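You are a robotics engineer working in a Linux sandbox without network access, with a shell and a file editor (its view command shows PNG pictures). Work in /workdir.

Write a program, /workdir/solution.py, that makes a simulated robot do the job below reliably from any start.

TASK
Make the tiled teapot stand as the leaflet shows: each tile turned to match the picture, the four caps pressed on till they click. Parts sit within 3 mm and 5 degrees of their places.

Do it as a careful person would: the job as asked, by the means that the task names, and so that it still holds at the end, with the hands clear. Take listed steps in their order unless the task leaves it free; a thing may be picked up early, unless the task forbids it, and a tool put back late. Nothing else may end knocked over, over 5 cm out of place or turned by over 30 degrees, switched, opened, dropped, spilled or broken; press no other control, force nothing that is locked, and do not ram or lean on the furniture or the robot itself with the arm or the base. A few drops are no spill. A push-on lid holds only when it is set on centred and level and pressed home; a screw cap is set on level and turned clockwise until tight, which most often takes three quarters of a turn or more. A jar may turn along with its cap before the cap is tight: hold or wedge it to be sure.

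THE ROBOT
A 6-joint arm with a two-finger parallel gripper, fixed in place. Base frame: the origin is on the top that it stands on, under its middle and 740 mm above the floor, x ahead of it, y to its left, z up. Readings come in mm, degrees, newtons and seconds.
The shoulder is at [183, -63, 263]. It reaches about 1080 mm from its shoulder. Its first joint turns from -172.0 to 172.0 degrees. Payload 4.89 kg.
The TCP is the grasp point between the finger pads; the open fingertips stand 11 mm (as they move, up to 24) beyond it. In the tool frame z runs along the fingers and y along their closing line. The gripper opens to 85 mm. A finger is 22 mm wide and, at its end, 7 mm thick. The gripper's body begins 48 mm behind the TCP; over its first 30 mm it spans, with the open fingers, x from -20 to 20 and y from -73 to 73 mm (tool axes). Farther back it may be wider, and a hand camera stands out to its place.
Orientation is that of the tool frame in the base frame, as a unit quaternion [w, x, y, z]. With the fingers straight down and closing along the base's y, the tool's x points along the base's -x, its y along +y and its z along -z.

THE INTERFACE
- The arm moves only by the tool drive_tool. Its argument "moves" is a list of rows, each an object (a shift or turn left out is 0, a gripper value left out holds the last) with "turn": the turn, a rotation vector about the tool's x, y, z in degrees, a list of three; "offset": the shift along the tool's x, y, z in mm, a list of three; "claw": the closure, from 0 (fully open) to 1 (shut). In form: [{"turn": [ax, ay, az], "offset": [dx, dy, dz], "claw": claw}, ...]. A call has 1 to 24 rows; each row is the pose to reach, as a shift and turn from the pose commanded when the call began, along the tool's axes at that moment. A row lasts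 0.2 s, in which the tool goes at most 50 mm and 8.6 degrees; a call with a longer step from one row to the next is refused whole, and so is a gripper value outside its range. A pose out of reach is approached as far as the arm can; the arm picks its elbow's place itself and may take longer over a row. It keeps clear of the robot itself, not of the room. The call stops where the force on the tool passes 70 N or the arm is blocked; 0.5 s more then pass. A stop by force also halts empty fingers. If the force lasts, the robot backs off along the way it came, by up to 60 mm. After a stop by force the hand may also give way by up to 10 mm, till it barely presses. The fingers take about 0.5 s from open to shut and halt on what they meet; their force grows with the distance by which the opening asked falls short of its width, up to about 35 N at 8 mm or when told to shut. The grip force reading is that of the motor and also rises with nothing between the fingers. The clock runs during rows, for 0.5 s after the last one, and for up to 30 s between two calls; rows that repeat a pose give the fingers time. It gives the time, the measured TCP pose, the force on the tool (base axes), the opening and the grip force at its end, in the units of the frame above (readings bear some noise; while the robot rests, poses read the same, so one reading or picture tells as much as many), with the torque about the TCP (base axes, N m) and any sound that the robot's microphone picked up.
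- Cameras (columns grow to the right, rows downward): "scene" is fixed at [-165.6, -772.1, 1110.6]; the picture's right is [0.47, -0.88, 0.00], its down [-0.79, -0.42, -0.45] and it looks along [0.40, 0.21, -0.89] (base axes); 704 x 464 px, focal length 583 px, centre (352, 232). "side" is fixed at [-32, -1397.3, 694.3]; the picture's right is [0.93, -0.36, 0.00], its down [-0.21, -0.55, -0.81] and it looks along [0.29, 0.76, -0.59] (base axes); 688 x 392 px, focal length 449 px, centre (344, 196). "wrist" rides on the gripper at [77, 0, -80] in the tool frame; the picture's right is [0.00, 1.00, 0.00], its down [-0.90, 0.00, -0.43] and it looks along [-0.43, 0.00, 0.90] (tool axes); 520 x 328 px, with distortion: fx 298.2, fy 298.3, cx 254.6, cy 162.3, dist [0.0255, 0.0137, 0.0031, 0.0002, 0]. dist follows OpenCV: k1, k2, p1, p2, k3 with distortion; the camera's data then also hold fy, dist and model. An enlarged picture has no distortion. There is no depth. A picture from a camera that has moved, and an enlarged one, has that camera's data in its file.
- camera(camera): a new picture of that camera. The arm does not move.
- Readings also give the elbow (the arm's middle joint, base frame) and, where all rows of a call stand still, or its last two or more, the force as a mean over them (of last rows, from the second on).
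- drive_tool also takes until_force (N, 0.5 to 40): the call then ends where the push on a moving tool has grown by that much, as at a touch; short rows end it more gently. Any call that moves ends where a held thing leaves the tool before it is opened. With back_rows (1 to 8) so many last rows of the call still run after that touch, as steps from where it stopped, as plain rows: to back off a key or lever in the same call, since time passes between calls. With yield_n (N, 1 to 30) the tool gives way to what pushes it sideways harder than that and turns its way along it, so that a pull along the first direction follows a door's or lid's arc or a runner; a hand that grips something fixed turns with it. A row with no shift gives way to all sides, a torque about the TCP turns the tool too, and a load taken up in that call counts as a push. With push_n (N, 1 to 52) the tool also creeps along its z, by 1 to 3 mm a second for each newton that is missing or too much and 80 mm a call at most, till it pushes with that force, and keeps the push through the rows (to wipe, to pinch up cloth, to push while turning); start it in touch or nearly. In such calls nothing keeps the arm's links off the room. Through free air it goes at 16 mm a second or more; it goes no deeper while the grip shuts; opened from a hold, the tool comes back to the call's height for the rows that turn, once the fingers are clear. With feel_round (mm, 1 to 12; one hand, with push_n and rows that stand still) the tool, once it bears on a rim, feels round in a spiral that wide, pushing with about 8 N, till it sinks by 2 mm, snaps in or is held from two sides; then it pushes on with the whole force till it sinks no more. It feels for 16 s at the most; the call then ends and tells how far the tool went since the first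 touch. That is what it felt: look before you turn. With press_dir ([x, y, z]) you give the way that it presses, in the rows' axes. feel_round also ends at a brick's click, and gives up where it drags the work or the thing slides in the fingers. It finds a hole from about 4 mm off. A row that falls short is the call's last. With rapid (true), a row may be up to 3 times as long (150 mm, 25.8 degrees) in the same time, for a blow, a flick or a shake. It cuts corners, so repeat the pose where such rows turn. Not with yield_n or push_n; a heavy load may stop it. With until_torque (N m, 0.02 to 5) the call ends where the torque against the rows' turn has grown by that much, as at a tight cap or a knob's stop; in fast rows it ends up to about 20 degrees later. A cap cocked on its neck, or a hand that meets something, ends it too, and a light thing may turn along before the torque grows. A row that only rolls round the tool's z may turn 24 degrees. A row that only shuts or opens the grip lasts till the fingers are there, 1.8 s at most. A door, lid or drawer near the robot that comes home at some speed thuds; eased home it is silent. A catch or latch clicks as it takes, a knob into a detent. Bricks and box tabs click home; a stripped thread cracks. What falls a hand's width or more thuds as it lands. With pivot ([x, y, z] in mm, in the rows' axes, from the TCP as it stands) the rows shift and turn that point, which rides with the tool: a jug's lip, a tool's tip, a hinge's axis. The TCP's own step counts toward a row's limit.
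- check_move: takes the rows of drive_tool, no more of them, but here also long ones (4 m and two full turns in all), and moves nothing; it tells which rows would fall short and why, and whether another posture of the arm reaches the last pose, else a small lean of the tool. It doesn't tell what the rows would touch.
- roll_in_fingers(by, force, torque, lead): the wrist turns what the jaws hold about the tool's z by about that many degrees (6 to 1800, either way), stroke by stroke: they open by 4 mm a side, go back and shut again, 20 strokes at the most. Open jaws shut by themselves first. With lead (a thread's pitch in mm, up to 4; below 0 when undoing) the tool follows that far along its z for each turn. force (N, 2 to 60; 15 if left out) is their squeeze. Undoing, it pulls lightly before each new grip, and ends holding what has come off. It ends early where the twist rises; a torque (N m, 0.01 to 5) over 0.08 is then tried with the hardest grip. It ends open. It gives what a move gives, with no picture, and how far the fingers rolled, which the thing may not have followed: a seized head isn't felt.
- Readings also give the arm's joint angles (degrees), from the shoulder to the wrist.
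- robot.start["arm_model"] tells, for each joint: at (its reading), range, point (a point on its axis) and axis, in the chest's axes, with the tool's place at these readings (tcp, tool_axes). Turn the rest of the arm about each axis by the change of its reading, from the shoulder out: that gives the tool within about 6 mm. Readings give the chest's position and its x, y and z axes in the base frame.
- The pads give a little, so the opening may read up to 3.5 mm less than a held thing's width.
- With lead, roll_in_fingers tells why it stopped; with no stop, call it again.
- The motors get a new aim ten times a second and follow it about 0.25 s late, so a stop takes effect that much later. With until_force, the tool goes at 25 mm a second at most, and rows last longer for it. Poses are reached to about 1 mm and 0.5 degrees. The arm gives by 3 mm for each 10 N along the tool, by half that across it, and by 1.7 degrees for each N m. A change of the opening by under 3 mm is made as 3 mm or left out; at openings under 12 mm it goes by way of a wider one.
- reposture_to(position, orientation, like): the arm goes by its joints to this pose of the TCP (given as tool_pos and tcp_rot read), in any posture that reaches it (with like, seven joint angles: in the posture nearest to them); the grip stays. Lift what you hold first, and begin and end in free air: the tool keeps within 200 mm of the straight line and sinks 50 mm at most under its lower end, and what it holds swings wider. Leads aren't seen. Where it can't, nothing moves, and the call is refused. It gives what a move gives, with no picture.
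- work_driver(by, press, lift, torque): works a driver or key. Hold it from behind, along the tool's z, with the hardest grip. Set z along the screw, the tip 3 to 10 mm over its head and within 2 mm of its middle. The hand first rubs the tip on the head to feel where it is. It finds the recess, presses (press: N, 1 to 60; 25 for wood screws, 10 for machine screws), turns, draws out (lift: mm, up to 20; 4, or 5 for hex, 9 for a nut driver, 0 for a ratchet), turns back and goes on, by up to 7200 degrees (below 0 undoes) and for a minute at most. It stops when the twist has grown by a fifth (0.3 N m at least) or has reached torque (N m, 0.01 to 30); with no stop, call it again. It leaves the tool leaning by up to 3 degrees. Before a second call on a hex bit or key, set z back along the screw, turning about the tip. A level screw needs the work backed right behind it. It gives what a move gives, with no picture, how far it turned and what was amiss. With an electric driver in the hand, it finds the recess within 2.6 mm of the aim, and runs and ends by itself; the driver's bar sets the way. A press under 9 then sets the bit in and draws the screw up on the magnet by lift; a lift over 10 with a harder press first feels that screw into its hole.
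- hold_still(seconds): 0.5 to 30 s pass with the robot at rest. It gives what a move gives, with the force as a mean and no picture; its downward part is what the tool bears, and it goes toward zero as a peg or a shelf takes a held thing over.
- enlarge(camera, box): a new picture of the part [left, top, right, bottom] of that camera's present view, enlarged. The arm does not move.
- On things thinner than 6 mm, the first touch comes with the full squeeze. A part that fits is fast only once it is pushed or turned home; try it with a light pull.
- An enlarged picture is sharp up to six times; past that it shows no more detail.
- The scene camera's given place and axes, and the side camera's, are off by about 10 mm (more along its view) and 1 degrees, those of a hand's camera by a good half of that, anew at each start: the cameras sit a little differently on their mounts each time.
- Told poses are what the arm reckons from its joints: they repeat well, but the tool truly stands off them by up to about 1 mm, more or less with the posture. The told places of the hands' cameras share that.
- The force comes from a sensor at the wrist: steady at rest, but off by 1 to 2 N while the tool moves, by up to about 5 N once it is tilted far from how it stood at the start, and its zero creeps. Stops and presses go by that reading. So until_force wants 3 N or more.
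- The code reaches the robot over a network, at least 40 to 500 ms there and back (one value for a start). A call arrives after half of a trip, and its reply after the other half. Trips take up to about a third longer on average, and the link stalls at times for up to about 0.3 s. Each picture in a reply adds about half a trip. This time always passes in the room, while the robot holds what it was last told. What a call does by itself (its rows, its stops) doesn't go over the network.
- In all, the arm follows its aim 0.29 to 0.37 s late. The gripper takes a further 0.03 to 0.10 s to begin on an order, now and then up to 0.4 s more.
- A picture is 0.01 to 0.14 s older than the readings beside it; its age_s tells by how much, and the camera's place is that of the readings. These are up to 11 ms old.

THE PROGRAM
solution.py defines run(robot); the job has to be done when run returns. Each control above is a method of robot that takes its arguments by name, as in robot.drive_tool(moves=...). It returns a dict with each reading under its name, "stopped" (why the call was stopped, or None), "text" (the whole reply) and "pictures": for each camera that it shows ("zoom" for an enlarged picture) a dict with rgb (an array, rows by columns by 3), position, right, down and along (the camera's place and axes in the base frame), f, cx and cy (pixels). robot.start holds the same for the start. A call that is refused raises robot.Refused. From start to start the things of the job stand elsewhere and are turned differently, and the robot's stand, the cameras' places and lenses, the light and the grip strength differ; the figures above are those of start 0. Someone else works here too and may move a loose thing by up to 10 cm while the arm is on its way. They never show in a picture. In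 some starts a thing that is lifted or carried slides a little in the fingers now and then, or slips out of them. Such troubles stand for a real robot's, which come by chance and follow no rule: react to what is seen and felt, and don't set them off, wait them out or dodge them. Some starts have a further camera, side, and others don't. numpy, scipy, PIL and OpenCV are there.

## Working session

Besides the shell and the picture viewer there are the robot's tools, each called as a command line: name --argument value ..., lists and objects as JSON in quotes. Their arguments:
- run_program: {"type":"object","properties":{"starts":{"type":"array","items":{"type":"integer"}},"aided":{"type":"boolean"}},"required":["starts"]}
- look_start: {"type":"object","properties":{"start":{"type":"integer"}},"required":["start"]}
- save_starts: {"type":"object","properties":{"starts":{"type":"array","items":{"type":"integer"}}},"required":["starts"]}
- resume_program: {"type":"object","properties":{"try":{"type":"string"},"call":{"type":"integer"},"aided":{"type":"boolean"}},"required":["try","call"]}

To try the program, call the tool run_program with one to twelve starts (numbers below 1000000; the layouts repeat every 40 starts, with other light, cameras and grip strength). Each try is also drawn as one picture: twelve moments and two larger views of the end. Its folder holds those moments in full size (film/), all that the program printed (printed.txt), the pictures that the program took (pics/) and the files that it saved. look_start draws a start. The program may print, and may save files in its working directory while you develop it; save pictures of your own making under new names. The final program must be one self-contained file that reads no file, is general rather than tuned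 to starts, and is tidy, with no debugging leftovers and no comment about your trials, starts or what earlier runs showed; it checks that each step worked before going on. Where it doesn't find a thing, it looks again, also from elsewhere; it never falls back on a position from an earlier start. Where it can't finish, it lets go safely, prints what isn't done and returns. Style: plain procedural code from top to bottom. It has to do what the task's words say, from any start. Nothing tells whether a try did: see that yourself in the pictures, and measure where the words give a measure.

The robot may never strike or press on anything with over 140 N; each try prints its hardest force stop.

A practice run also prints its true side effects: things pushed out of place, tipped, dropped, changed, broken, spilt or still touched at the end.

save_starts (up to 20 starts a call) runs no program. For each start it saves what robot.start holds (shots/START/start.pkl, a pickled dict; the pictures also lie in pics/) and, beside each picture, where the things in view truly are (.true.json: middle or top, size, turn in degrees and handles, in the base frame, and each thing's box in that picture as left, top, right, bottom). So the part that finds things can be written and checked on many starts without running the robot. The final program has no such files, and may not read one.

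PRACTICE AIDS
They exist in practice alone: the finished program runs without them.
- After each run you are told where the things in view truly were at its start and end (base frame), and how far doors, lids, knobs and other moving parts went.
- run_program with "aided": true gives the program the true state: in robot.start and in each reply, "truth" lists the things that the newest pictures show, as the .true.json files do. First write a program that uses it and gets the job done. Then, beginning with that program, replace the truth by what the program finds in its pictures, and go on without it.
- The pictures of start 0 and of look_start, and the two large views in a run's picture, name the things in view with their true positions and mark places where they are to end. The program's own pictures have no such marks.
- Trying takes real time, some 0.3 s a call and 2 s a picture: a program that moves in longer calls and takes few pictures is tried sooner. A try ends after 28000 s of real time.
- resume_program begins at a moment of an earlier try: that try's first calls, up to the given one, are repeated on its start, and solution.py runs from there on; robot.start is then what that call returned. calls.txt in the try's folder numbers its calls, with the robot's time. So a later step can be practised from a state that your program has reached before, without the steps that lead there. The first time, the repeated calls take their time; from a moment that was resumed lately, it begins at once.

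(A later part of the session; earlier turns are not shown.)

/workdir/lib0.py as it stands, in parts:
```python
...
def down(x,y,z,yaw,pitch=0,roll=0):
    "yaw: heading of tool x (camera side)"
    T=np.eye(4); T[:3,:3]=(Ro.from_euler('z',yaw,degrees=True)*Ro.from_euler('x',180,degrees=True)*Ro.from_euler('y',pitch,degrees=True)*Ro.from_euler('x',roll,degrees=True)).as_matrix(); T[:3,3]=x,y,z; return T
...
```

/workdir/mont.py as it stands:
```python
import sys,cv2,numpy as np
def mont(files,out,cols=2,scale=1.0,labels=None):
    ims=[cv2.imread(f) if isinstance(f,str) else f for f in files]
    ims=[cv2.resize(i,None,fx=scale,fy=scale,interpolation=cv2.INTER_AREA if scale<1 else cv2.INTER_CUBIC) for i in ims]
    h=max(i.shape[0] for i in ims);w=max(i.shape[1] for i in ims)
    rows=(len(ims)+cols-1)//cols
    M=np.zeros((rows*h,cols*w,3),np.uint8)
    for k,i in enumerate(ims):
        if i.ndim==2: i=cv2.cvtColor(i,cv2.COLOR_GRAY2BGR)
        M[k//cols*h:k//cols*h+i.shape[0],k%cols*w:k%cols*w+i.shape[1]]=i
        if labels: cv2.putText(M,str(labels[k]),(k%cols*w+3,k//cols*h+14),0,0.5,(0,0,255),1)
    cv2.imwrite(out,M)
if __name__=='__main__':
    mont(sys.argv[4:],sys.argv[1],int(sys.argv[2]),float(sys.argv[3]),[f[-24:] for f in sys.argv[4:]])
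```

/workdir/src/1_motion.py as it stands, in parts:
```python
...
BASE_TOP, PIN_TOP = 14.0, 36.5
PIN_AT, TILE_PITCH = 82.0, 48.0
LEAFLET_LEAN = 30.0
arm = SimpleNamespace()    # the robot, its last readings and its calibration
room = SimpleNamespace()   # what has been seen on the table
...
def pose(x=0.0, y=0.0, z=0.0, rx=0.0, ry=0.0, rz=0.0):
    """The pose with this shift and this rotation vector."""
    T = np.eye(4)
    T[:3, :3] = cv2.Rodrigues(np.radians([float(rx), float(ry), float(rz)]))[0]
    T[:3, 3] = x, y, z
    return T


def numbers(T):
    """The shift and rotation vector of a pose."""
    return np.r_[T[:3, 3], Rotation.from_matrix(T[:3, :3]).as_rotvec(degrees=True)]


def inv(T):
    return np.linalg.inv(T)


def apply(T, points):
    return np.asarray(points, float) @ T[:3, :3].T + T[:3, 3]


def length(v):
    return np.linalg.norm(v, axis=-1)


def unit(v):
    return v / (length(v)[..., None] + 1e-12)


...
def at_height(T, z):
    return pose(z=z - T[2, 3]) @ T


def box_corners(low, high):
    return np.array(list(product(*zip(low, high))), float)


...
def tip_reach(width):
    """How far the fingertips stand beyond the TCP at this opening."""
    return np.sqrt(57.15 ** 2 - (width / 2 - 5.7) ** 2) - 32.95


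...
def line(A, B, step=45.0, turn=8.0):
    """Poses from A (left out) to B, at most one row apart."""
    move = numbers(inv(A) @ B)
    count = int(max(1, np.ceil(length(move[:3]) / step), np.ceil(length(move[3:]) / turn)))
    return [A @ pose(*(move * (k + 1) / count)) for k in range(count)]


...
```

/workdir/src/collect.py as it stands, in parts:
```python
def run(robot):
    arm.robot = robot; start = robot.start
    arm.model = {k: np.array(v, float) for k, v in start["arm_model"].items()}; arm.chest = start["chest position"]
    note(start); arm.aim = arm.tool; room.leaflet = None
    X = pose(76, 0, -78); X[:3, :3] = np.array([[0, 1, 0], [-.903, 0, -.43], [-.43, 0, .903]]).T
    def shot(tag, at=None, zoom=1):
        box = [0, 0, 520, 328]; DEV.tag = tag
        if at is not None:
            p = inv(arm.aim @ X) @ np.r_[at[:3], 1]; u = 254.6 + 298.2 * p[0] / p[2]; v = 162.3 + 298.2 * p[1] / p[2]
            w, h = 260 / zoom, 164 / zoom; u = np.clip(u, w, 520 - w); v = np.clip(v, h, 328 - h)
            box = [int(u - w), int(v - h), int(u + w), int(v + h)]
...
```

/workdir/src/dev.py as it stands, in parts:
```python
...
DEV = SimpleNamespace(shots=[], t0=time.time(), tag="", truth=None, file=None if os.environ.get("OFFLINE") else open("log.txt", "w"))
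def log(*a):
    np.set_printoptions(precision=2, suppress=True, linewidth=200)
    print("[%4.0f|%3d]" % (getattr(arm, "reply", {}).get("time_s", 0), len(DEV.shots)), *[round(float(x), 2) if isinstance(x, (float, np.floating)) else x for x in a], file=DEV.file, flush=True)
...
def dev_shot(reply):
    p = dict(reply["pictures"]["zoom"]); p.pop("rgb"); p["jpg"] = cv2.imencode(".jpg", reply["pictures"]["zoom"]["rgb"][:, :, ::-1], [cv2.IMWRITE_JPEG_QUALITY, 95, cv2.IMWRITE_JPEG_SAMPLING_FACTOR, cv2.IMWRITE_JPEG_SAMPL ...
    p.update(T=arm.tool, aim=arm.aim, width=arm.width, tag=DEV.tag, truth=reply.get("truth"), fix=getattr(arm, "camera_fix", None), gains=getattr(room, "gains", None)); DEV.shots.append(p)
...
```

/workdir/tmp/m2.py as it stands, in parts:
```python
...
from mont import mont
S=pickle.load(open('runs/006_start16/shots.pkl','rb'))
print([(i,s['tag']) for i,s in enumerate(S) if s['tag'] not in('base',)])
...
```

View /workdir/tmp/a.png

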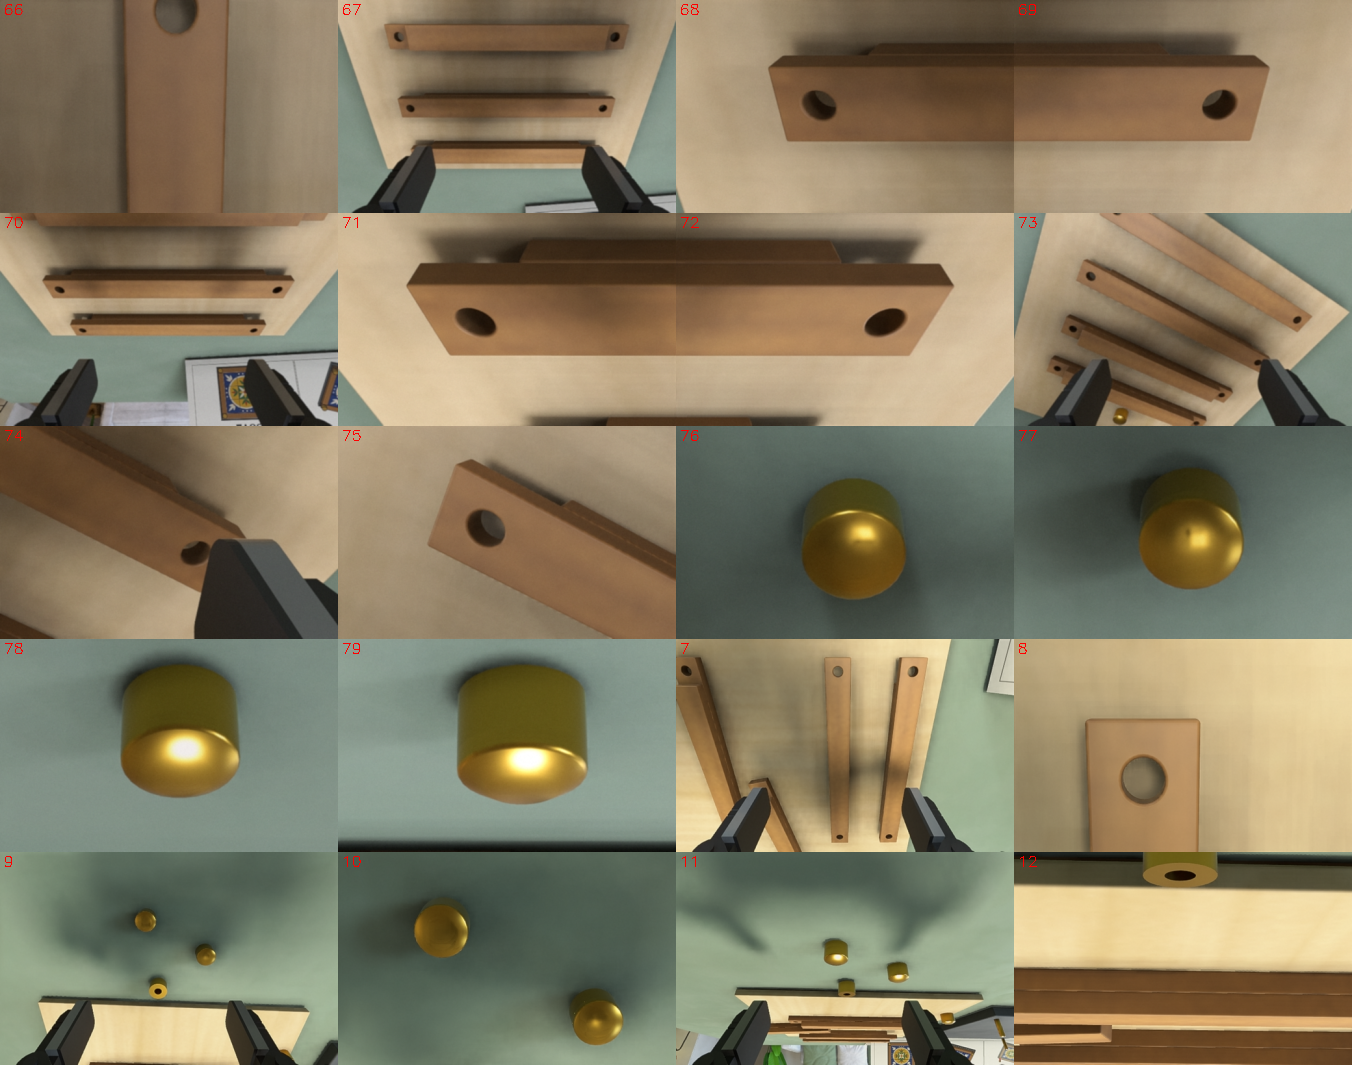

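```bash
cd /workdir && ls src && cat > src/2_shapes.py <<'E'


# ---------------------------------------------------------------- what the things look like
# A part's frame has its origin in the part's middle and z up as it sits in the stand.
# A rail lies along x, its full-length half down. A tile's outer side is towards +x, +y.

GREEN, YELLOW, WHITE = (45, 115, 65), (215, 175, 40), (215, 215, 215)
RED, BLUE = (180, 70, 40), (35, 65, 150)
# Weights on log(red, green, blue) that tell a material from what lies round it.
SLATE, BRASS, WOOD, DARK, PAPER = unit(np.array(
    [(0.4, -1.1, 0.4), (0.6, 0.4, -1), (1, -0.6, -0.4), (-1, -1, -1), (1, -0.7, 0.5)]))
TILE_HALF, TILE_THICK = 23.72, 13.0
CAP_RADIUS, CAP_HALF = 8.0, 6.0
TILES = ("flower tile", "border tile", "corner tile")
PARTS = TILES + ("rail", "cap")


def disc(x, y, radius):
    angle = np.radians(np.arange(0, 360, 5))
    return np.c_[x + radius * np.cos(angle), y + radius * np.sin(angle)]


def petal(root, tip, half_width):
    t = np.linspace(0, 1, 25)
    way = np.subtract(tip, root)
    bulge = np.outer(half_width * np.abs(np.sin(np.pi * t ** 0.8)) ** 0.95, unit(way)[::-1] * (1, -1))
    spine = root + np.outer(t, way)
    return np.r_[spine + bulge, (spine - bulge)[-2:0:-1]]


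def lifted(outline, z):
    return np.c_[outline, np.full(len(outline), z)]


def tile_pattern(kind):
    """The painted shapes of a tile as (colour, outline), the undermost first."""
    square = TILE_HALF * np.array([(1, 1), (-1, 1), (-1, -1), (1, -1)])
    if kind == "flower tile":
        rays = disc(0, 0, 1)[::9]
        return ([(GREEN, square)] + [(YELLOW, petal(1.08 * ray, 21.49 * ray, 4.0)) for ray in rays[::2]]
                + [(WHITE, petal(1.05 * ray, 28.55 * ray, 4.1)) for ray in rays[1::2]]
                + [(RED, disc(0, 0, 5.32))])
    if kind == "border tile":
        return ([(BLUE, square), (WHITE, disc(-47.92, 0, 58.65)), (YELLOW, disc(-47.92, 0, 54.34)),
                 (RED, petal((-21.2, 0), (1.41, 0), 3.94))]
                + [(GREEN, petal((-22.57, 0), (-4.23, y), 4.11)) for y in (-15.41, 15.41)]
                + [(WHITE, disc(17.81, y, 2.2)) for y in (-14.47, 0, 14.47)])
    return ([(BLUE, square), (WHITE, disc(-48.1, -48.1, 58.9)), (YELLOW, disc(-48.1, -48.1, 54.6))]
            + [(WHITE, petal((-4.76, -4.76), tip, 3.6)) for tip in ((17.37, 17.37), (15.04, -2), (-2, 15.04))]
            + [(RED, disc(-4.8, -4.8, 2.92))])


@lru_cache(None)
def tile_face(kind):
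    """A tile's face in the middle of a white picture 64 mm wide, at 10 pixels to the mm."""
    face = np.full((640, 640, 3), WHITE, np.uint8)
    for colour, outline in tile_pattern(kind):
        cv2.fillPoly(face, [np.round(outline * 10 + 319.5).astype(np.int32)], colour)
    beside = np.abs(np.arange(640) - 319.5) > 10 * TILE_HALF
    face[beside] = face[:, beside] = WHITE
    return face.astype(np.float32)


def turned_body(x, y, profile):
    """Points on a round body, from its (radius, height) pairs."""
    return np.vstack([lifted(disc(x, y, radius), z) for radius, z in profile])


def rounded_box(low, high, radius):
    ways = unit(np.array(list(product((-1, 0, 1), repeat=3)), float))
    return (box_corners(np.add(low, radius), np.subtract(high, radius))[:, None] + radius * ways).reshape(-1, 3)


@lru_cache(None)
def bodies(kind):
    """The convex pieces that a thing is made of, as (points, material)."""
    if kind == "leaflet":
        return [(apply(pose(ry=LEAFLET_LEAN), box_corners((0, -210, 0), (0, 210, 300))), PAPER)]
    if kind == "base":
        pin = ((3, BASE_TOP), (3, PIN_TOP - 1.5), (2, PIN_TOP))
        return ([(rounded_box((-97, -97, 0), (97, 97, BASE_TOP), 0.8), SLATE)]
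                + [(turned_body(x, y, pin), BRASS) for x, y in product((-PIN_AT, PIN_AT), repeat=2)])
    if kind == "rail":
        return [(rounded_box((-91, -9, -7), (91, 9, 0), 0.6), WOOD),
                (rounded_box((-72.6, -9, -7), (72.6, 9, 7), 0.6), WOOD)]
    if kind == "cap":
        return [(turned_body(0, 0, ((CAP_RADIUS, -CAP_HALF), (CAP_RADIUS, 4.5), (5, 5.8), (0, 6.5))), BRASS)]
    half = np.array([TILE_HALF, TILE_HALF, TILE_THICK / 2])
    return [(box_corners(-half, half), None)]


def shell(kind, T):
    """Points that span a thing at T."""
    return apply(T, np.vstack([points for points, _ in bodies(kind)]))


def walk_round(ring, spacing):
    """Evenly spaced points on a closed line, and the line's direction at each."""
    sides = np.roll(ring, -1, axis=0) - ring
    ends = np.cumsum(length(sides))
    walked = np.arange(spacing / 2, ends[-1], spacing)
    k = np.searchsorted(ends, walked)
    return ring[k] + sides[k] - unit(sides[k]) * (ends[k] - walked)[:, None], unit(sides[k])


@lru_cache(None)
def markings(kind):
    """Paint edges and hole rims on a part's flat faces: rows of point, direction, colour step."""
    rows = [np.zeros((0, 9))]
    holes = {"rail": [(x, 3.6, z) for x in (-PIN_AT, PIN_AT) for z in (0, -7)], "cap": [(0, 3.25, -CAP_HALF)]}
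    for x, radius, z in holes.get(kind, ()):
        points, ways = walk_round(lifted(disc(x, 0, radius), z)[::1 if z == 0 else -1], 0.7)
        rows.append(np.c_[points, ways, np.tile(DARK, (len(points), 1))])
    for colour, outline in tile_pattern(kind) if kind in TILES else ():
        points, ways = walk_round(lifted(outline, TILE_THICK / 2), 1.5)
        inward = ways[:, 1::-1] * (-1, 1)
        probes = np.array([points[:, :2] + inward * step for step in (0.9, 0.25, -0.25, -0.9)])
        column, row = np.clip(probes * 10 + 320, 0, 639).astype(int).transpose(2, 0, 1)
        deep, inside, outside, far = np.log(tile_face(kind)[row, column])
        plain = (length(deep - inside) + length(far - outside) == 0) & (length(inside - outside) > 0)
        rows.append(np.c_[points, ways, unit(inside - outside)][plain])
    return np.vstack(rows)


def finger_bodies(width):
    """Boxes round the fingers and their links, in the tool frame."""
    side, tip = width / 2, tip_reach(width)
    pad = np.r_[box_corners((-12, side - 0.5, tip - 40), (12, side + 9, tip + 0.7)),
                box_corners((-13, side, tip - 40), (13, side + 17, tip - 30))]
    link = box_corners((-20, side - 3, -55), (20, side + 35, tip - 36))
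    return [points * (1, sign, 1) for points in (pad, link) for sign in (-1, 1)]
E
cat > src/3_vision.py <<'E'


# ---------------------------------------------------------------- pictures

def as_view(picture):
    """A picture of the hand camera with its lens, its told pose and the hand's state."""
    axes = np.transpose([picture["right"], picture["down"], picture["along"]])
    view = SimpleNamespace(rgb=np.asarray(picture["rgb"], np.float32), focal=picture["f"],
                           centre=np.array([picture["cx"], picture["cy"]]) - 0.5,
                           told=pose(*picture["position"], *Rotation.from_matrix(axes).as_rotvec(degrees=True)))
    view.size = np.array(view.rgb.shape[1::-1])
    view.light = (view.rgb + 6) ** 2.2
    view.clear = np.pad(np.ones(view.size[::-1] - 4, np.uint8), 2)
    for points in finger_bodies(arm.width):
        hide(view, apply(arm.tool, points))
    return view


def camera_of(view):
    return view.told @ arm.camera_fix


def project(view, points, camera=None):
    """The pixels at which points are seen, and the pixels to the mm there."""
    local = apply(inv(camera_of(view) if camera is None else camera), points)
    scale = view.focal / np.maximum(local[..., 2], 5)
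    return local[..., :2] * scale[..., None] + view.centre, scale


def hide(view, points):
    """Leaves what lies behind a convex body out of all that is measured in a view."""
    cv2.fillConvexPoly(view.clear, cv2.convexHull(project(view, points)[0].round().astype(np.int32)), 0)


def sample(image, pixels):
    return cv2.remap(image, pixels.astype(np.float32), None, cv2.INTER_LINEAR, borderMode=cv2.BORDER_REPLICATE)


def take_view(points=None, margin=6.0):
    """A new picture from the hand camera, enlarged round the points if any are given."""
    lens = SimpleNamespace(**{**vars(arm.lens), "told": arm.tool @ arm.camera_mount})
    low, size = np.zeros(2), lens.size
    if points is not None:
        pixels, scale = project(lens, points)
        low = np.clip(pixels.min(0) - margin * scale.max(), 0, lens.size)
        high = np.clip(pixels.max(0) + margin * scale.max(), 0, lens.size)
        size = lens.size * max(1 / 6, *((high - low) / lens.size))
        low = np.clip((low + high - size) / 2, 0, lens.size - size)
    reply = arm.robot.enlarge(camera="wrist", box=[int(round(edge)) for edge in (*low, *(low + size))])
    dev_shot(reply)  # DEV
    return as_view(reply["pictures"]["zoom"])


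# ---------------------------------------------------------------- measuring a pose by edges

def visible_edges(kind, T, view):
    """The edges that a view should show of a thing at T, in rows like those of markings."""
    eye = apply(inv(T), camera_of(view)[:3, 3])
    marks = markings(kind)
    rows = [marks[unit(eye - marks[:, :3])[:, 2] * np.where(marks[:, 2] < 0, -1, 1) > 0.3]]
    pieces = [(points[cv2.convexHull(project(view, apply(T, points))[0].astype(np.float32),
                                     clockwise=True, returnPoints=False).ravel()], material)
              for points, material in bodies(kind) if material is not None]
    for ring, material in pieces:
        points, ways = walk_round(ring, np.sqrt(length(np.ptp(ring, axis=0))) / 5)
        outer = np.ones(len(points), bool)
        for other, other_material in pieces:
            if other_material is material and other is not ring:
                border = project(view, apply(T, other))[0].astype(np.float32)
                outer &= [cv2.pointPolygonTest(border, pixel, True) < 0.5
                          for pixel in project(view, apply(T, points))[0]]
        rows.append(np.c_[points, ways, np.tile(material, (len(points), 1))][outer])
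    return np.vstack(rows)


def find_edges(kind, T, view, reach):
    """Seeks each edge of a thing at T in a view, up to reach mm to either side."""
    points, ways, colours = np.split(visible_edges(kind, T, view), 3, axis=1)
    pixels, scale = project(view, apply(T, points))
    along = unit(project(view, apply(T, points + 0.1 * ways))[0] - pixels)
    outward = along[:, ::-1] * (-1, 1)
    step = max(0.5, reach * np.median(scale) / 14)
    offsets = step * np.arange(-20, 21)
    track = pixels[:, None] + offsets[:, None] * outward[:, None]
    soft = cv2.GaussianBlur(view.light, (0, 0), min(step + 0.3, 6))
    light = sum(sample(soft, track + 2 * k * step * along[:, None]) for k in range(-2, 3))

    shade = (np.log(light) * colours[:, None]).sum(2) / 2.2
    drop = -gaussian_filter1d(shade, 1.5, axis=1, order=1)
    clear = cv2.erode(sample(view.clear, track), np.ones((1, 9), np.uint8)) > 0
    peak = clear & (drop >= np.roll(drop, 1, axis=1)) & (drop >= np.roll(drop, -1, axis=1))
    nearness = np.exp(-(offsets / max(1.5, reach * np.median(scale))) ** 2)
    best = (np.sqrt(np.maximum(drop, 0)) * peak * nearness)[:, 6:-6].argmax(1) + 6
    each = np.arange(len(best))
    strength = (drop * peak)[each, best]

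    window = light[each[:, None], best[:, None] + np.arange(-6, 7)]
    slope = np.maximum((np.diff(window, axis=1) * (window[:, -1:] - window[:, :1])).sum(2), 0).astype(float) ** 2
    shift = offsets[best] + step * slope @ np.arange(-5.5, 6) / (slope.sum(1) + 1e-9)
    seen = clear[:, 20]
    found = seen & (strength > 0.006)
    return SimpleNamespace(view=view, points=points[found], outward=outward[found], scale=scale[found],
                           pixels=(pixels + shift[:, None] * outward)[found], strength=strength[found],
                           seen=seen.sum(), total=len(seen))


def edge_misses(edge_sets, T, change):
    """How far (mm) found edges lie off a thing at T, with T and the camera changed a little."""
    return np.concatenate([
        ((project(e.view, apply(T @ pose(*change[:6]), e.points), camera_of(e.view) @ pose(*change[6:]))[0]
          - e.pixels) * e.outward).sum(1) / e.scale for e in edge_sets])


def measure(kind, T, views, reach, slack, camera_slack=(0,) * 6):
    """Fits a thing, guessed to be within reach mm of T, to its edges in the views.

    slack is how far each shift and turn of T may be off. Returns the pose and the
    share of the thing's edges that are seen where they should be. With camera_slack
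    it also corrects the camera's place on the hand.
    """
    change = np.zeros(12)
    slack = np.r_[slack, camera_slack]
    free = np.flatnonzero(slack)
    for stage in np.geomspace(reach, 0.6, 3 + int(1.5 * np.log2(reach / 0.6))):
        edge_sets = [find_edges(kind, T @ pose(*change[:6]), view, stage) for view in views]
        scale = np.concatenate([e.scale for e in edge_sets])
        if len(scale) < 15:
            return T, 0.0
        blur = np.hypot(stage / 4, 0.3 / scale)
        misses = edge_misses(edge_sets, T, change)
        J = np.transpose([(edge_misses(edge_sets, T, change + 0.01 * nudge) - misses) / 0.01
                          for nudge in np.eye(12)[free]])
        for _ in range(6):
            weighted = J.T * 40 * len(views) / len(misses) / (blur ** 2 + misses ** 2)
            change[free] -= np.linalg.solve(weighted @ J + np.diag(slack[free] ** -2.0),
                                            weighted @ misses + change[free] / slack[free] ** 2)
            misses = edge_misses(edge_sets, T, change)
        arm.camera_fix = arm.camera_fix @ pose(*change[6:])
        change[6:] = 0
    expected = sum(max(e.seen, 0.4 * e.total) for e in edge_sets)
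    DEV.last = edge_sets, misses  # DEV
    return T @ pose(*change[:6]), np.sum(np.abs(misses) < np.hypot(0.3, 0.7 / scale)) / expected
E
cat > off.py <<'E'
"""offline helpers"""
import os,glob,pickle,sys,time
os.environ["OFFLINE"]="1"
for f in sorted(glob.glob('/workdir/src/[0-9]_*.py'))+['/workdir/src/dev.py']: exec(compile(open(f).read(),f,'exec'),globals())
from mont import mont
np.set_printoptions(precision=2,suppress=True,linewidth=200)
arm.camera_fix=np.eye(4); room.leaflet=None
def load(run):
    S=pickle.load(open(sorted(glob.glob('/workdir/runs/'+run+'/shots.pkl'))[0],'rb')); V=[]
    for s in S:
        if 'rgb' not in s: s['rgb']=cv2.imdecode(s['jpg'],1)[:,:,::-1]
        arm.tool=s['T']; arm.width=s.get('width',s.get('grip',85))
        v=as_view(s); v.tag=s.get('tag'); v.truth=s.get('truth'); v.T=s['T']; v.fix=s.get('fix'); v.width=arm.width; v.extra=s.get('extra'); V.append(v)
    return V
def bgr(v,shade=True):
    im=v.rgb[:,:,::-1].astype(np.uint8).copy()
    if shade:
        c,_=cv2.findContours(v.clear,cv2.RETR_LIST,cv2.CHAIN_APPROX_SIMPLE); cv2.drawContours(im,c,-1,(255,255,0),1)
    return im
def draw(im,kind,T,v,col=(255,0,255),found=False):
    e=visible_edges(kind,T,v)
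    for p in project(v,apply(T,e[:,:3]))[0]:
        if 0<=p[0]<im.shape[1]-1 and 0<=p[1]<im.shape[0]-1: im[int(round(p[1])),int(round(p[0]))]=col
    if found:
        E=find_edges(kind,T,v,0.6); m=edge_misses([E],T,np.zeros(12))
        for p,n,r in zip(E.pixels,E.outward,m): cv2.line(im,tuple(p.round().astype(int)),tuple((p-n*np.clip(r,-.6,.6)*40).round().astype(int)),(0,0,255) if abs(r)>.3 else (0,255,0),1)
    return im
def truepose(t):
    k=t['name']; k={'frame rail':'rail','corner cap':'cap','slate base':'base'}.get(k,k)
    y=t.get('yaw',0)-{'border tile':90,'corner tile':180}.get(k,0); c=list(t['centre'])
    if k=='base': c[2]=0
    return k,pose(*c,rz=y)@pose(rx=180 if t['tilt']>150 else 0)
E
cat > tmp/t1.py <<'E'
from off import *
V=load('006_start16'); B=[v for v in V if v.tag=='base']
T=pose(330,-537,rz=-86); t=time.time()
T,q=measure('base',T,B[::5],12,(20,20,0,0,0,5),(5,5,5,1,1,1)); print(numbers(T),q,numbers(arm.camera_fix),time.time()-t)
T,q=measure('base',T,[b for i,b in enumerate(B) if i%5],2,(20,20,0,0,0,5),(5,5,5,1,1,1)); print(numbers(T),q,numbers(arm.camera_fix),time.time()-t)
ims=[draw(bgr(v),'base',T,v,found=True) for v in B[:3]]
for kind,idx in (('flower tile',[40,41,42,43]),('border tile',[44,45,46,47]),('corner tile',[48,49,50,51]),('rail',[52,55,58,61]),('rail',[64,67,70,73]),('cap',[76,77,78,79])):
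    v=V[idx[0]]
    c=[truepose(t)[1] for t in v.truth if truepose(t)[0]==kind]
    if not c: print('no',kind); continue
    T0=min(c,key=lambda T:sum(length(project(V[i],T[:3,3])[0]-[260,164]) for i in idx))
    for ii in [idx]+[[i] for i in idx]:
        t=time.time();T,q=measure(kind,T0@pose(1.5,-1.5,rz=2),[V[i] for i in ii],4,(5,5,5,10,10,10 if kind!='cap' else 0)); print(kind,ii,numbers(inv(T0)@T),round(T[2,3],2),round(q,2),round(time.time()-t,2))
        if len(ii)>1: ims+=[draw(bgr(V[i]),kind,T,V[i],found=True) for i in (ii[1:2] if 'tile' in kind else ii[1:3])]
mont(ims,'tmp/a.png',3,1)
E
PYTHONPATH=. python tmp/t1.py
```

```text
1_motion.py
collect.py
dev.pyTraceback (most recent call last):
  File "/workdir/tmp/t1.py", line 1, in <module>
    from off import *
  File "/workdir/off.py", line 4, in <module>
    for f in sorted(glob.glob('/workdir/src/[0-9]_*.py'))+['/workdir/src/dev.py']: exec(compile(open(f).read(),f,'exec'),globals())
                                                                                   ~~~~^^^^^^^^^^^^^^^^^^^^^^^^^^^^^^^^^^^^^^^^^^^^
  File "/workdir/src/1_motion.py", line 10, in <module>
    import cv2
ModuleNotFoundError: No module named 'cv2'
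```

View /workdir/tmp/a.png

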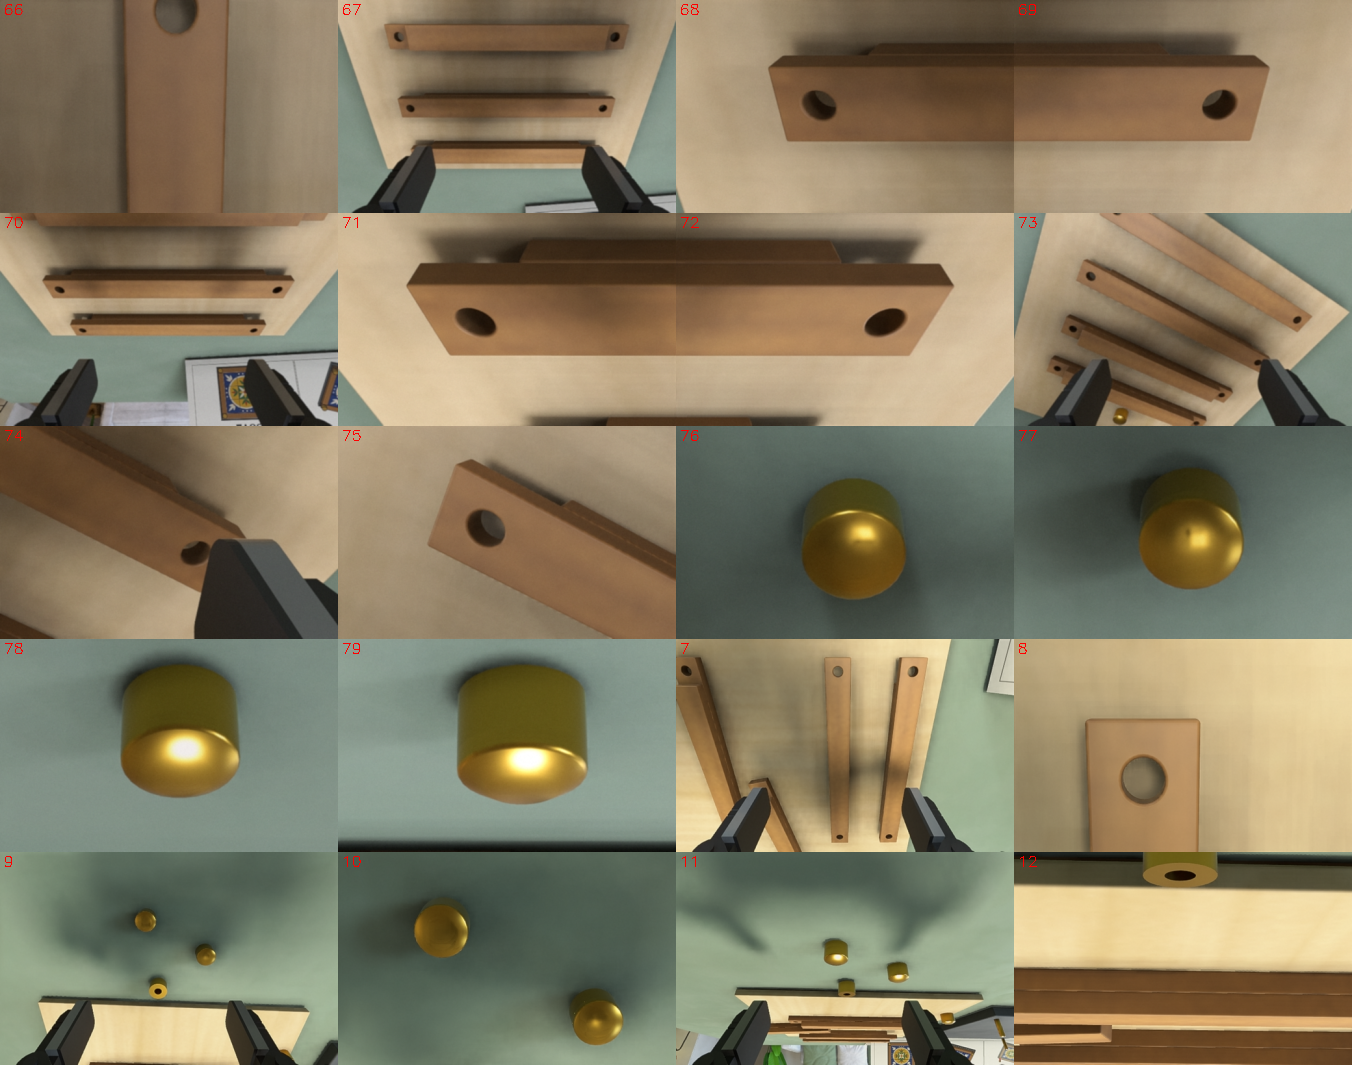

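```bash
cd /workdir && echo $PYTHONPATH && cat > py <<'E'
#!/bin/bash
PYTHONPATH=/workdir:$PYTHONPATH exec python "$@"
E
chmod +x py && ./py tmp/t1.py
```

```text
[ 329.84 -536.65    0.      0.      0.    -85.82] 0.8671769473210266 [-2.7   0.84  1.67  0.06  0.25  0.06] 0.4252808094024658
[ 329.86 -536.53    0.      0.      0.    -85.77] 0.2889374090247453 [-2.42  0.76  1.41  0.07  0.21  0.01] 1.2725958824157715
flower tile [40, 41, 42, 43] [-0.03 -0.13 -0.41  0.04  0.12 -0.39] 15.59 0.89 0.12
flower tile [40] [ 0.21  0.18 -0.86 -0.12  0.06 -0.32] 15.14 0.97 0.03
flower tile [41] [ 0.26  0.34 -1.68  0.33 -0.17 -0.33] 14.32 0.93 0.03
flower tile [42] [ 0.13 -0.27 -1.05  0.13  0.21 -0.3 ] 14.95 0.97 0.03
flower tile [43] [-0.12 -0.66 -1.09 -0.06 -0.27 -0.24] 14.91 0.97 0.03
border tile [44, 45, 46, 47] [-0.29  0.06 -0.22  0.33  0.05 -0.47] 15.78 0.95 0.1
border tile [44] [ 0.03 -0.02 -0.55 -0.05  0.15 -0.6 ] 15.45 1.0 0.02
border tile [45] [-0.22 -0.11 -0.5   0.01  0.66 -0.47] 15.5 0.94 0.02
border tile [46] [-0.31 -0.06 -0.7   0.3  -0.06 -0.38] 15.3 0.99 0.02
border tile [47] [-0.81 -0.03 -1.    0.42  0.34 -0.73] 15.0 0.99 0.03
corner tile [48, 49, 50, 51] [-0.22 -0.42  0.13 -0.02  0.97 -0.19] 16.13 0.8 0.1
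corner tile [48] [ 0.03  0.33 -1.24  0.04 -0.33 -0.25] 14.76 1.0 0.02
corner tile [49] [ 0.02  0.35 -1.21  0.1  -0.72 -0.31] 14.79 0.98 0.02
corner tile [50] [ 0.3  -0.53 -0.79  0.06  0.22 -0.03] 15.21 0.99 0.02
corner tile [51] [ 0.33 -1.9  -2.11  0.73 -0.82  0.26] 13.89 0.95 0.02
rail [52, 55, 58, 61] [-0.12 -0.09  0.13 -1.45  0.07 -0.1 ] 16.13 0.93 0.11
rail [52] [ 0.03 -0.11 -2.28 -1.86 -1.28 -0.07] 13.72 0.85 0.03
rail [55] [ 0.25 -0.18  0.38 -4.14  0.36  0.02] 16.38 0.95 0.03
rail [58] [-0.16 -0.08  0.1   0.57 -0.05 -0.19] 16.1 0.98 0.03
rail [61] [-0.68 -0.07  0.37  0.97 -0.75  0.24] 16.37 0.96 0.03
rail [64, 67, 70, 73] [-0.02 -0.07  0.08 -0.28 -0.08  0.15] 15.92 0.85 0.11
rail [64] [ 0.1   0.31  4.51 -1.7   3.    0.12] 11.49 0.82 0.03
rail [67] [ 0.18 -0.   -0.43 -2.14 -0.25  0.08] 16.43 0.93 0.03
rail [70] [-0.12  0.19 -0.1  -0.31  0.02  0.26] 16.1 0.98 0.03
rail [73] [-0.47 -0.32 -0.3   0.15  1.48 -0.54] 16.3 0.92 0.03
cap [76, 77, 78, 79] [-0.17 -0.23  0.08 -0.22 -0.06  2.  ] 6.08 0.88 0.08
cap [76] [ 0.24  0.76 -1.6  -2.46  0.67  2.  ] 4.4 0.94 0.02
cap [77] [-1.6   0.48 -2.25 -1.71 -2.97  2.  ] 3.75 0.93 0.02
cap [78] [-1.31  0.12 -0.93 -0.16  1.26  2.  ] 5.07 1.0 0.02
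cap [79] [-1.22  0.03 -0.55  0.32  2.08  2.  ] 5.45 0.96 0.02
```

View /workdir/tmp/a.png

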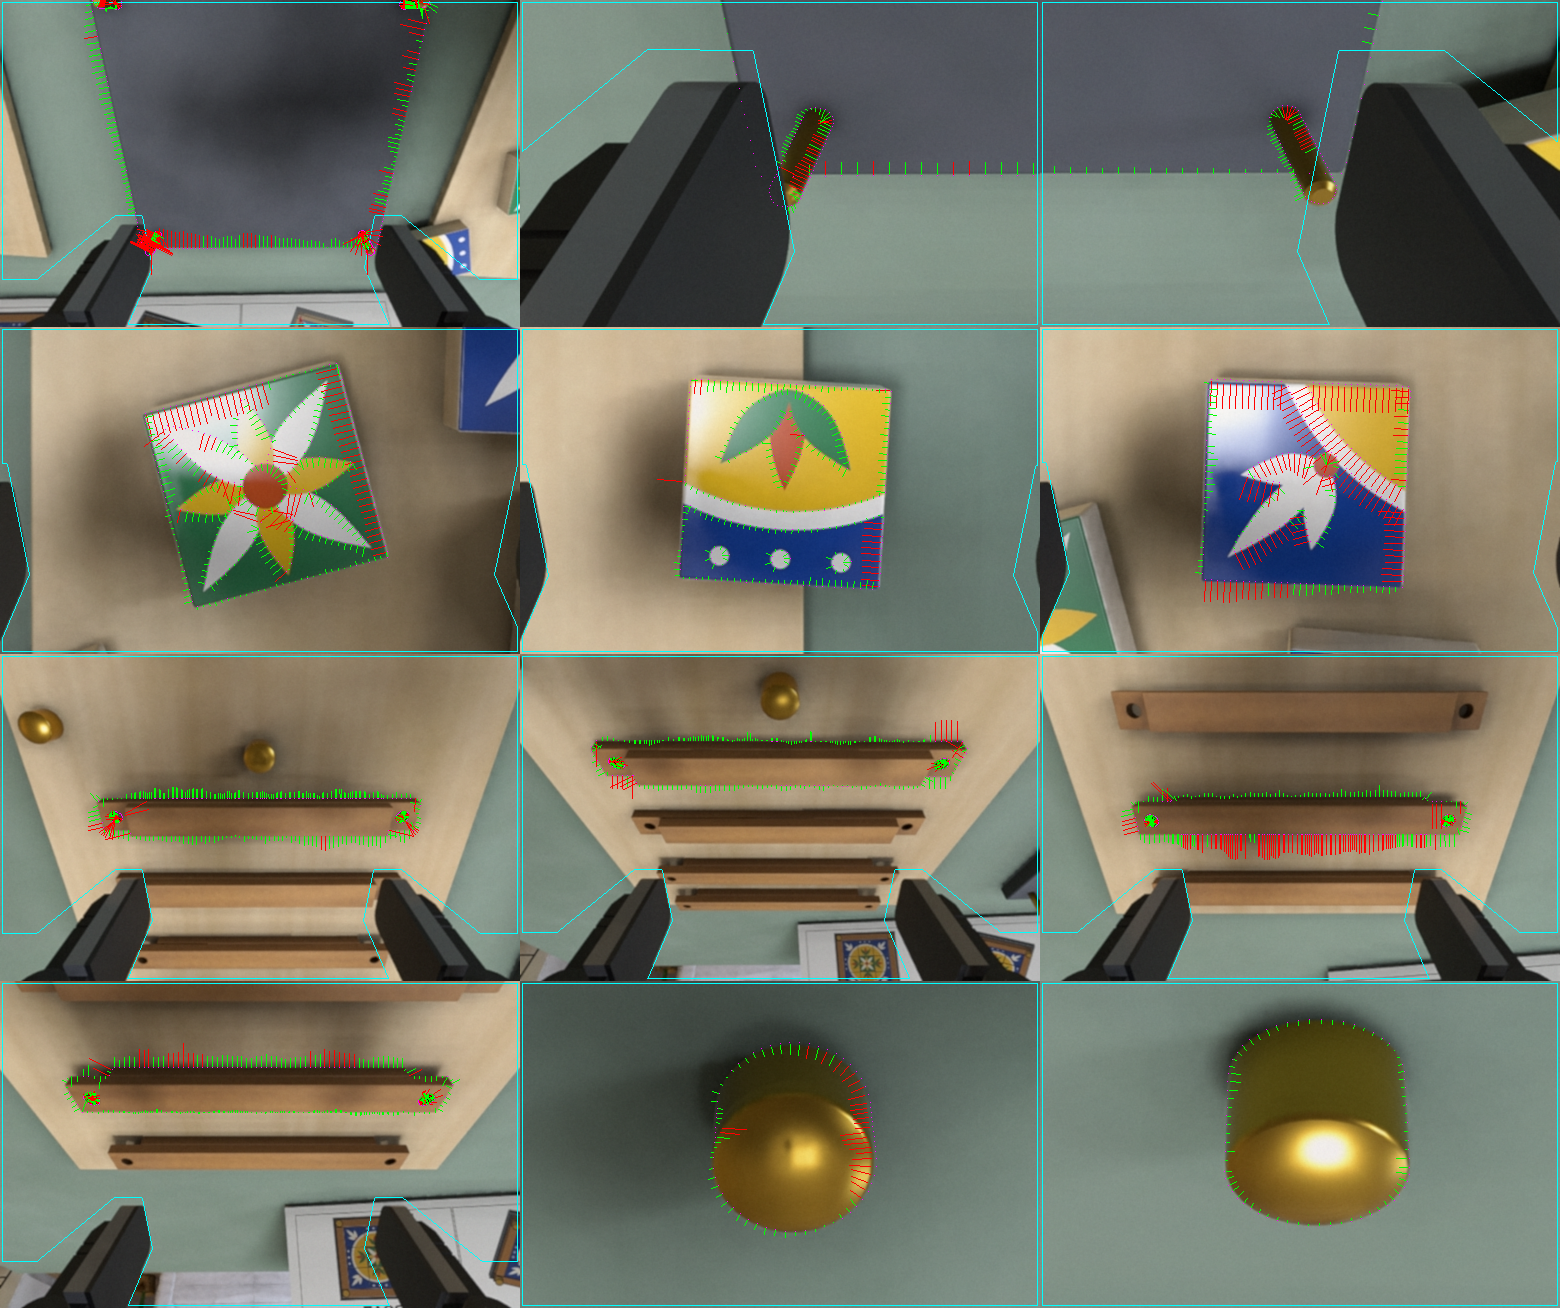

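```bash
cd /workdir && rm py && cat > tmp/t2.py <<'E'
from off import *
import off
V=load('006_start16'); B=[v for v in V if v.tag=='base']
arm.camera_fix=pose(*np.load('tmp/cal16.npy')[:6])
m0=off.markings
for mode in ('all','paint','outline'):
  def mk(kind):
    m=m0(kind); o=np.abs(m[:,:2]).max(1)>23.6
    return m if mode=='all' else m[o] if mode=='outline' else m[~o]
  off.markings=mk
  for kind,idx in (('flower tile',[40,41,42,43]),('border tile',[44,45,46,47]),('corner tile',[48,49,50,51])):
    v=V[idx[0]]
    c=[truepose(t)[1] for t in v.truth if truepose(t)[0]==kind]
    T0=min(c,key=lambda T:sum(length(project(V[i],T[:3,3])[0]-[260,164]) for i in idx))
    for i in idx:
        T,q=measure(kind,T0,[V[i]],2,(5,5,5,10,10,10)); E,m=DEV.last; o=np.abs(E[0].points[:,:2]).max(1)>23.6
        print(mode,kind,i,numbers(inv(T0)@T),round(T[2,3],2),round(q,2),'dist',round(length(camera_of(V[i])[:3,3]-T[:3,3])),'mad',np.median(abs(m)).round(3),np.median(m[o]).round(3) if o.any() else '',np.median(m[~o]).round(3) if (~o).any() else '')
E
python tmp/t2.py
```

```text
all flower tile 40 [ 0.07  0.1  -1.09 -0.14 -0.03 -0.24] 14.91 0.97 dist 156 mad 0.064 0.025 -0.026
all flower tile 41 [ 0.05  0.19 -1.84  0.33 -0.22 -0.22] 14.16 0.93 dist 166 mad 0.062 0.03 -0.055
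all flower tile 42 [ 0.05 -0.12 -1.26  0.04  0.23 -0.22] 14.74 0.97 dist 157 mad 0.038 0.014 -0.022
all flower tile 43 [-0.01 -0.53 -1.31 -0.07 -0.17 -0.16] 14.69 0.97 dist 157 mad 0.067 0.039 -0.031
all border tile 44 [-0.1   0.09 -0.76 -0.14  0.15 -0.52] 15.24 1.0 dist 156 mad 0.054 0.015 -0.02
all border tile 45 [-0.43  0.04 -0.66 -0.04  0.65 -0.36] 15.34 0.94 dist 166 mad 0.04 0.015 0.004
all border tile 46 [-0.19  0.06 -0.92  0.3   0.04 -0.3 ] 15.08 0.99 dist 157 mad 0.044 0.023 -0.004
all border tile 47 [-0.66 -0.1  -1.23  0.5   0.39 -0.65] 14.77 0.99 dist 157 mad 0.086 0.073 0.015
all corner tile 48 [-0.08  0.22 -1.47  0.06 -0.42 -0.17] 14.53 1.0 dist 156 mad 0.043 0.004 -0.032
all corner tile 49 [-0.14  0.16 -1.39  0.16 -0.78 -0.19] 14.61 0.98 dist 166 mad 0.064 0.011 -0.037
all corner tile 50 [ 0.18 -0.41 -1.01 -0.03  0.21  0.05] 14.99 0.99 dist 157 mad 0.036 0.014 -0.027
all corner tile 51 [ 0.39 -1.74 -2.32  0.69 -0.72  0.34] 13.68 0.95 dist 159 mad 0.084 0.018 0.007
paint flower tile 40 [-0.02 -0.17 -0.48 -0.22 -0.04 -0.25] 15.52 0.96 dist 155 mad 0.034  0.006
paint flower tile 41 [-0.01 -0.24 -0.3  -0.51 -0.34 -0.29] 15.7 0.92 dist 165 mad 0.04  0.008
paint flower tile 42 [-0.14 -0.05 -0.83  0.08  0.05 -0.2 ] 15.17 0.96 dist 157 mad 0.032  0.006
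paint flower tile 43 [-0.12 -0.12 -0.52  0.13  0.05 -0.24] 15.48 0.96 dist 156 mad 0.035  0.011
paint border tile 44 [-0.12  0.1  -0.62  0.06  0.03 -0.4 ] 15.38 1.0 dist 156 mad 0.025  0.014
paint border tile 45 [-0.31  0.05 -0.74  0.08 -0.35 -0.4 ] 15.26 1.0 dist 166 mad 0.023  -0.002
paint border tile 46 [-0.2   0.07 -0.74  0.12  0.05 -0.45] 15.26 1.0 dist 156 mad 0.022  0.014
paint border tile 47 [-0.26  0.08 -0.42 -0.06 -0.04 -0.41] 15.58 1.0 dist 156 mad 0.026  0.012
paint corner tile 48 [-0.06 -0.84  0.6  -0.27  0.08 -0.02] 16.6 1.0 dist 153 mad 0.021  -0.0
paint corner tile 49 [-0.03 -0.41  1.22 -0.08  0.06 -0.02] 17.22 1.0 dist 163 mad 0.025  0.0
paint corner tile 50 [-0.61 -0.4   0.59 -0.05  0.01 -0.02] 16.59 1.0 dist 155 mad 0.022  -0.001
paint corner tile 51 [-0.4   0.15  0.84  0.06 -0.09  0.02] 16.84 1.0 dist 155 mad 0.027  0.006
outline flower tile 40 [ 0.11  0.1  -1.3   0.14 -0.01 -0.22] 14.7 1.0 dist 156 mad 0.021 -0.002 
outline flower tile 41 [ 0.03  0.37 -2.38  0.85 -0.14 -0.14] 13.62 0.92 dist 167 mad 0.047 0.002 
outline flower tile 42 [ 0.05 -0.13 -1.33  0.01  0.27 -0.21] 14.67 1.0 dist 157 mad 0.022 0.008 
outline flower tile 43 [ 0.05 -0.99 -1.66  1.19 -0.32 -0.12] 14.34 0.96 dist 158 mad 0.06 0.006 
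outline border tile 44 [-0.08  0.09 -0.98 -0.61  0.11 -0.72] 15.02 0.98 dist 156 mad 0.03 -0.005 
outline border tile 45 [-0.37  0.05 -0.93 -0.62  0.43 -0.45] 15.07 0.87 dist 166 mad 0.052 -0.02 
outline border tile 46 [-0.18 -0.08 -1.31  0.06 -0.6  -0.04] 14.69 1.0 dist 157 mad 0.033 -0.003 
outline border tile 47 [-1.42 -0.43 -2.21 -0.22 -0.77 -0.24] 13.79 0.98 dist 159 mad 0.025 -0.001 
outline corner tile 48 [-0.07  0.3  -1.69  0.21 -0.13 -0.11] 14.31 0.99 dist 156 mad 0.02 -0.002 
outline corner tile 49 [-0.15  0.21 -1.45 -0.31 -1.21 -0.28] 14.55 0.97 dist 166 mad 0.051 -0.002 
outline corner tile 50 [ 0.2  -0.4  -1.08 -0.26  0.2   0.02] 14.92 0.98 dist 157 mad 0.023 -0.003 
outline corner tile 51 [ 0.45 -1.74 -2.27  0.84 -0.64  0.38] 13.73 0.98 dist 159 mad 0.027 -0.002 
```

```bash
cd /workdir && cat > tmp/t3.py <<'E'
from off import *
import off
from scipy.optimize import least_squares
V=load('006_start16')
arm.camera_fix=pose(*np.load('tmp/cal16.npy')[:6])
def polyd(P,Q):
    a=P;b=np.roll(P,-1,0);d=b-a
    t=np.clip(((Q[:,None]-a)*d).sum(2)/(d*d).sum(1),0,1); e=Q[:,None]-(a+t[...,None]*d); k=length(e).argmin(1); r=np.arange(len(Q))
    return length(e[r,k])*np.sign(e[r,k,0]*d[k,1]-e[r,k,1]*d[k,0])
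def shapes(kind,p):
    if kind=='flower tile':
        rays=disc(0,0,1)[::9]
        return [petal(p[0]*r,p[1]*r,p[2]) for r in rays[::2]]+[petal(p[3]*r,p[4]*r,p[5]) for r in rays[1::2]]+[disc(0,0,p[6])]
    if kind=='border tile':
        return [disc(p[0],0,p[1]),disc(p[0],0,p[2]),petal((p[3],0),(p[4],0),p[5])]+[petal((p[6],0),(p[7],s*p[8]),p[9]) for s in(-1,1)]+[disc(p[10],s*p[11],p[12]) for s in(-1,0,1)]
    return [disc(p[0],p[0],p[1]),disc(p[0],p[0],p[2])]+[petal((p[3],p[3]),t,p[7]) for t in((p[4],p[4]),(p[5],p[6]),(p[6],p[5]))]+[disc(p[8],p[8],p[9])]
P0={'flower tile':[1.08,21.49,4,1.05,28.55,4.1,5.32],'border tile':[-47.92,58.65,54.34,-21.2,1.41,3.94,-22.57,-4.23,15.41,4.11,17.81,14.47,2.2],'corner tile':[-48.1,58.9,54.6,-4.76,17.37,15.04,-2,3.6,-4.8,2.92]}
for kind,idx in (('flower tile',[40,41,42,43]),('border tile',[44,45,46,47]),('corner tile',[48,49,50,51])):
    v=V[idx[0]]
    c=[truepose(t)[1] for t in v.truth if truepose(t)[0]==kind]
    T0=at_height(min(c,key=lambda T:sum(length(project(V[i],T[:3,3])[0]-[260,164]) for i in idx)),15.5)
    Q=[];W=[];own=[]
    for j,i in enumerate(idx):
        T,q=measure(kind,T0,[V[i]],2,(5,5,0,0,0,10)); E,m=DEV.last; E=E[0]
        C=inv(T)@camera_of(V[i]); d=np.c_[(E.pixels-V[i].centre)/V[i].focal,np.ones(len(m))]@C[:3,:3].T
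        X=(C[:3,3]+d*((6.5-C[2,3])/d[:,2:]))[:,:2]; o=np.abs(E.points[:,:2]).max(1)>23.6
        print(kind,i,'eye',C[:3,3].round(),'sides +x,-x,+y,-y',[np.median(X[o&(E.points[:,a]*s>23.6),a]*s).round(2) for a in(0,1) for s in(1,-1)])
        Q.append(X[~o]);W+=[j]*(~o).sum(); own.append(np.argmin([abs(polyd(s,E.points[~o,:2])) for s in shapes(kind,P0[kind])],0))
    Q=np.vstack(Q);W=np.array(W);own=np.concatenate(own);n=len(P0[kind])
    def res(x):
        o=x[n:].reshape(4,3);q=Q+o[W,:2]+np.radians(o[W,2:])*Q[:,::-1]*(-1,1)
        return np.concatenate([polyd(s,q[own==k]) for k,s in enumerate(shapes(kind,x[:n]))]+[o.sum(0)*10])
    x0=np.r_[P0[kind],np.zeros(12)];r=least_squares(res,x0,loss='soft_l1',f_scale=.04)
    print(kind,np.median(abs(res(x0))),np.median(abs(r.fun)),r.x[:n])
E
python tmp/t3.py
```

```text
flower tile 40 eye [-17. -71. 137.] sides +x,-x,+y,-y [np.float64(23.6), np.float64(23.55), np.float64(23.46), np.float64(23.76)]
flower tile 41 eye [ -8. -33. 161.] sides +x,-x,+y,-y [np.float64(23.52), np.float64(23.49), np.float64(23.57), np.float64(23.4)]
flower tile 42 eye [-73.  17. 137.] sides +x,-x,+y,-y [np.float64(23.41), np.float64(23.59), np.float64(23.56), np.float64(23.58)]
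flower tile 43 eye [-10.  75. 137.] sides +x,-x,+y,-y [np.float64(23.61), np.float64(23.46), np.float64(23.73), np.float64(23.5)]
flower tile 0.042042361007878046 0.02245729538299617 [ 0.55 21.67  3.97  0.21 28.67  4.11  5.3 ]
border tile 44 eye [-74.  -6. 137.] sides +x,-x,+y,-y [np.float64(23.5), np.float64(23.75), np.float64(23.68), np.float64(23.66)]
border tile 45 eye [-35.  -4. 162.] sides +x,-x,+y,-y [np.float64(23.61), np.float64(23.67), np.float64(23.74), np.float64(23.59)]
border tile 46 eye [ -6.  75. 137.] sides +x,-x,+y,-y [np.float64(23.61), np.float64(23.62), np.float64(23.74), np.float64(23.37)]
border tile 47 eye [ 69.  33. 137.] sides +x,-x,+y,-y [np.float64(23.79), np.float64(23.52), np.float64(23.34), np.float64(23.52)]
border tile 0.030705484361224854 0.021452374131688864 [-47.89  58.64  54.28 -20.58   1.38   3.87 -22.51  -4.21  15.44   4.07  17.81  14.46   2.19]
corner tile 48 eye [  4. -74. 136.] sides +x,-x,+y,-y [np.float64(23.59), np.float64(23.45), np.float64(23.42), np.float64(23.67)]
corner tile 49 eye [  3. -35. 161.] sides +x,-x,+y,-y [np.float64(23.46), np.float64(23.65), np.float64(23.61), np.float64(23.48)]
corner tile 50 eye [-75.  -4. 137.] sides +x,-x,+y,-y [np.float64(23.5), np.float64(23.63), np.float64(23.62), np.float64(23.61)]
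corner tile 51 eye [-31.  70. 137.] sides +x,-x,+y,-y [np.float64(23.65), np.float64(23.29), np.float64(23.74), np.float64(23.47)]
corner tile 0.04641485249688471 0.022601986959988902 [-48.28  59.17  54.81  -4.7   17.6   15.17  -2.     3.64  -4.8    2.91]
```

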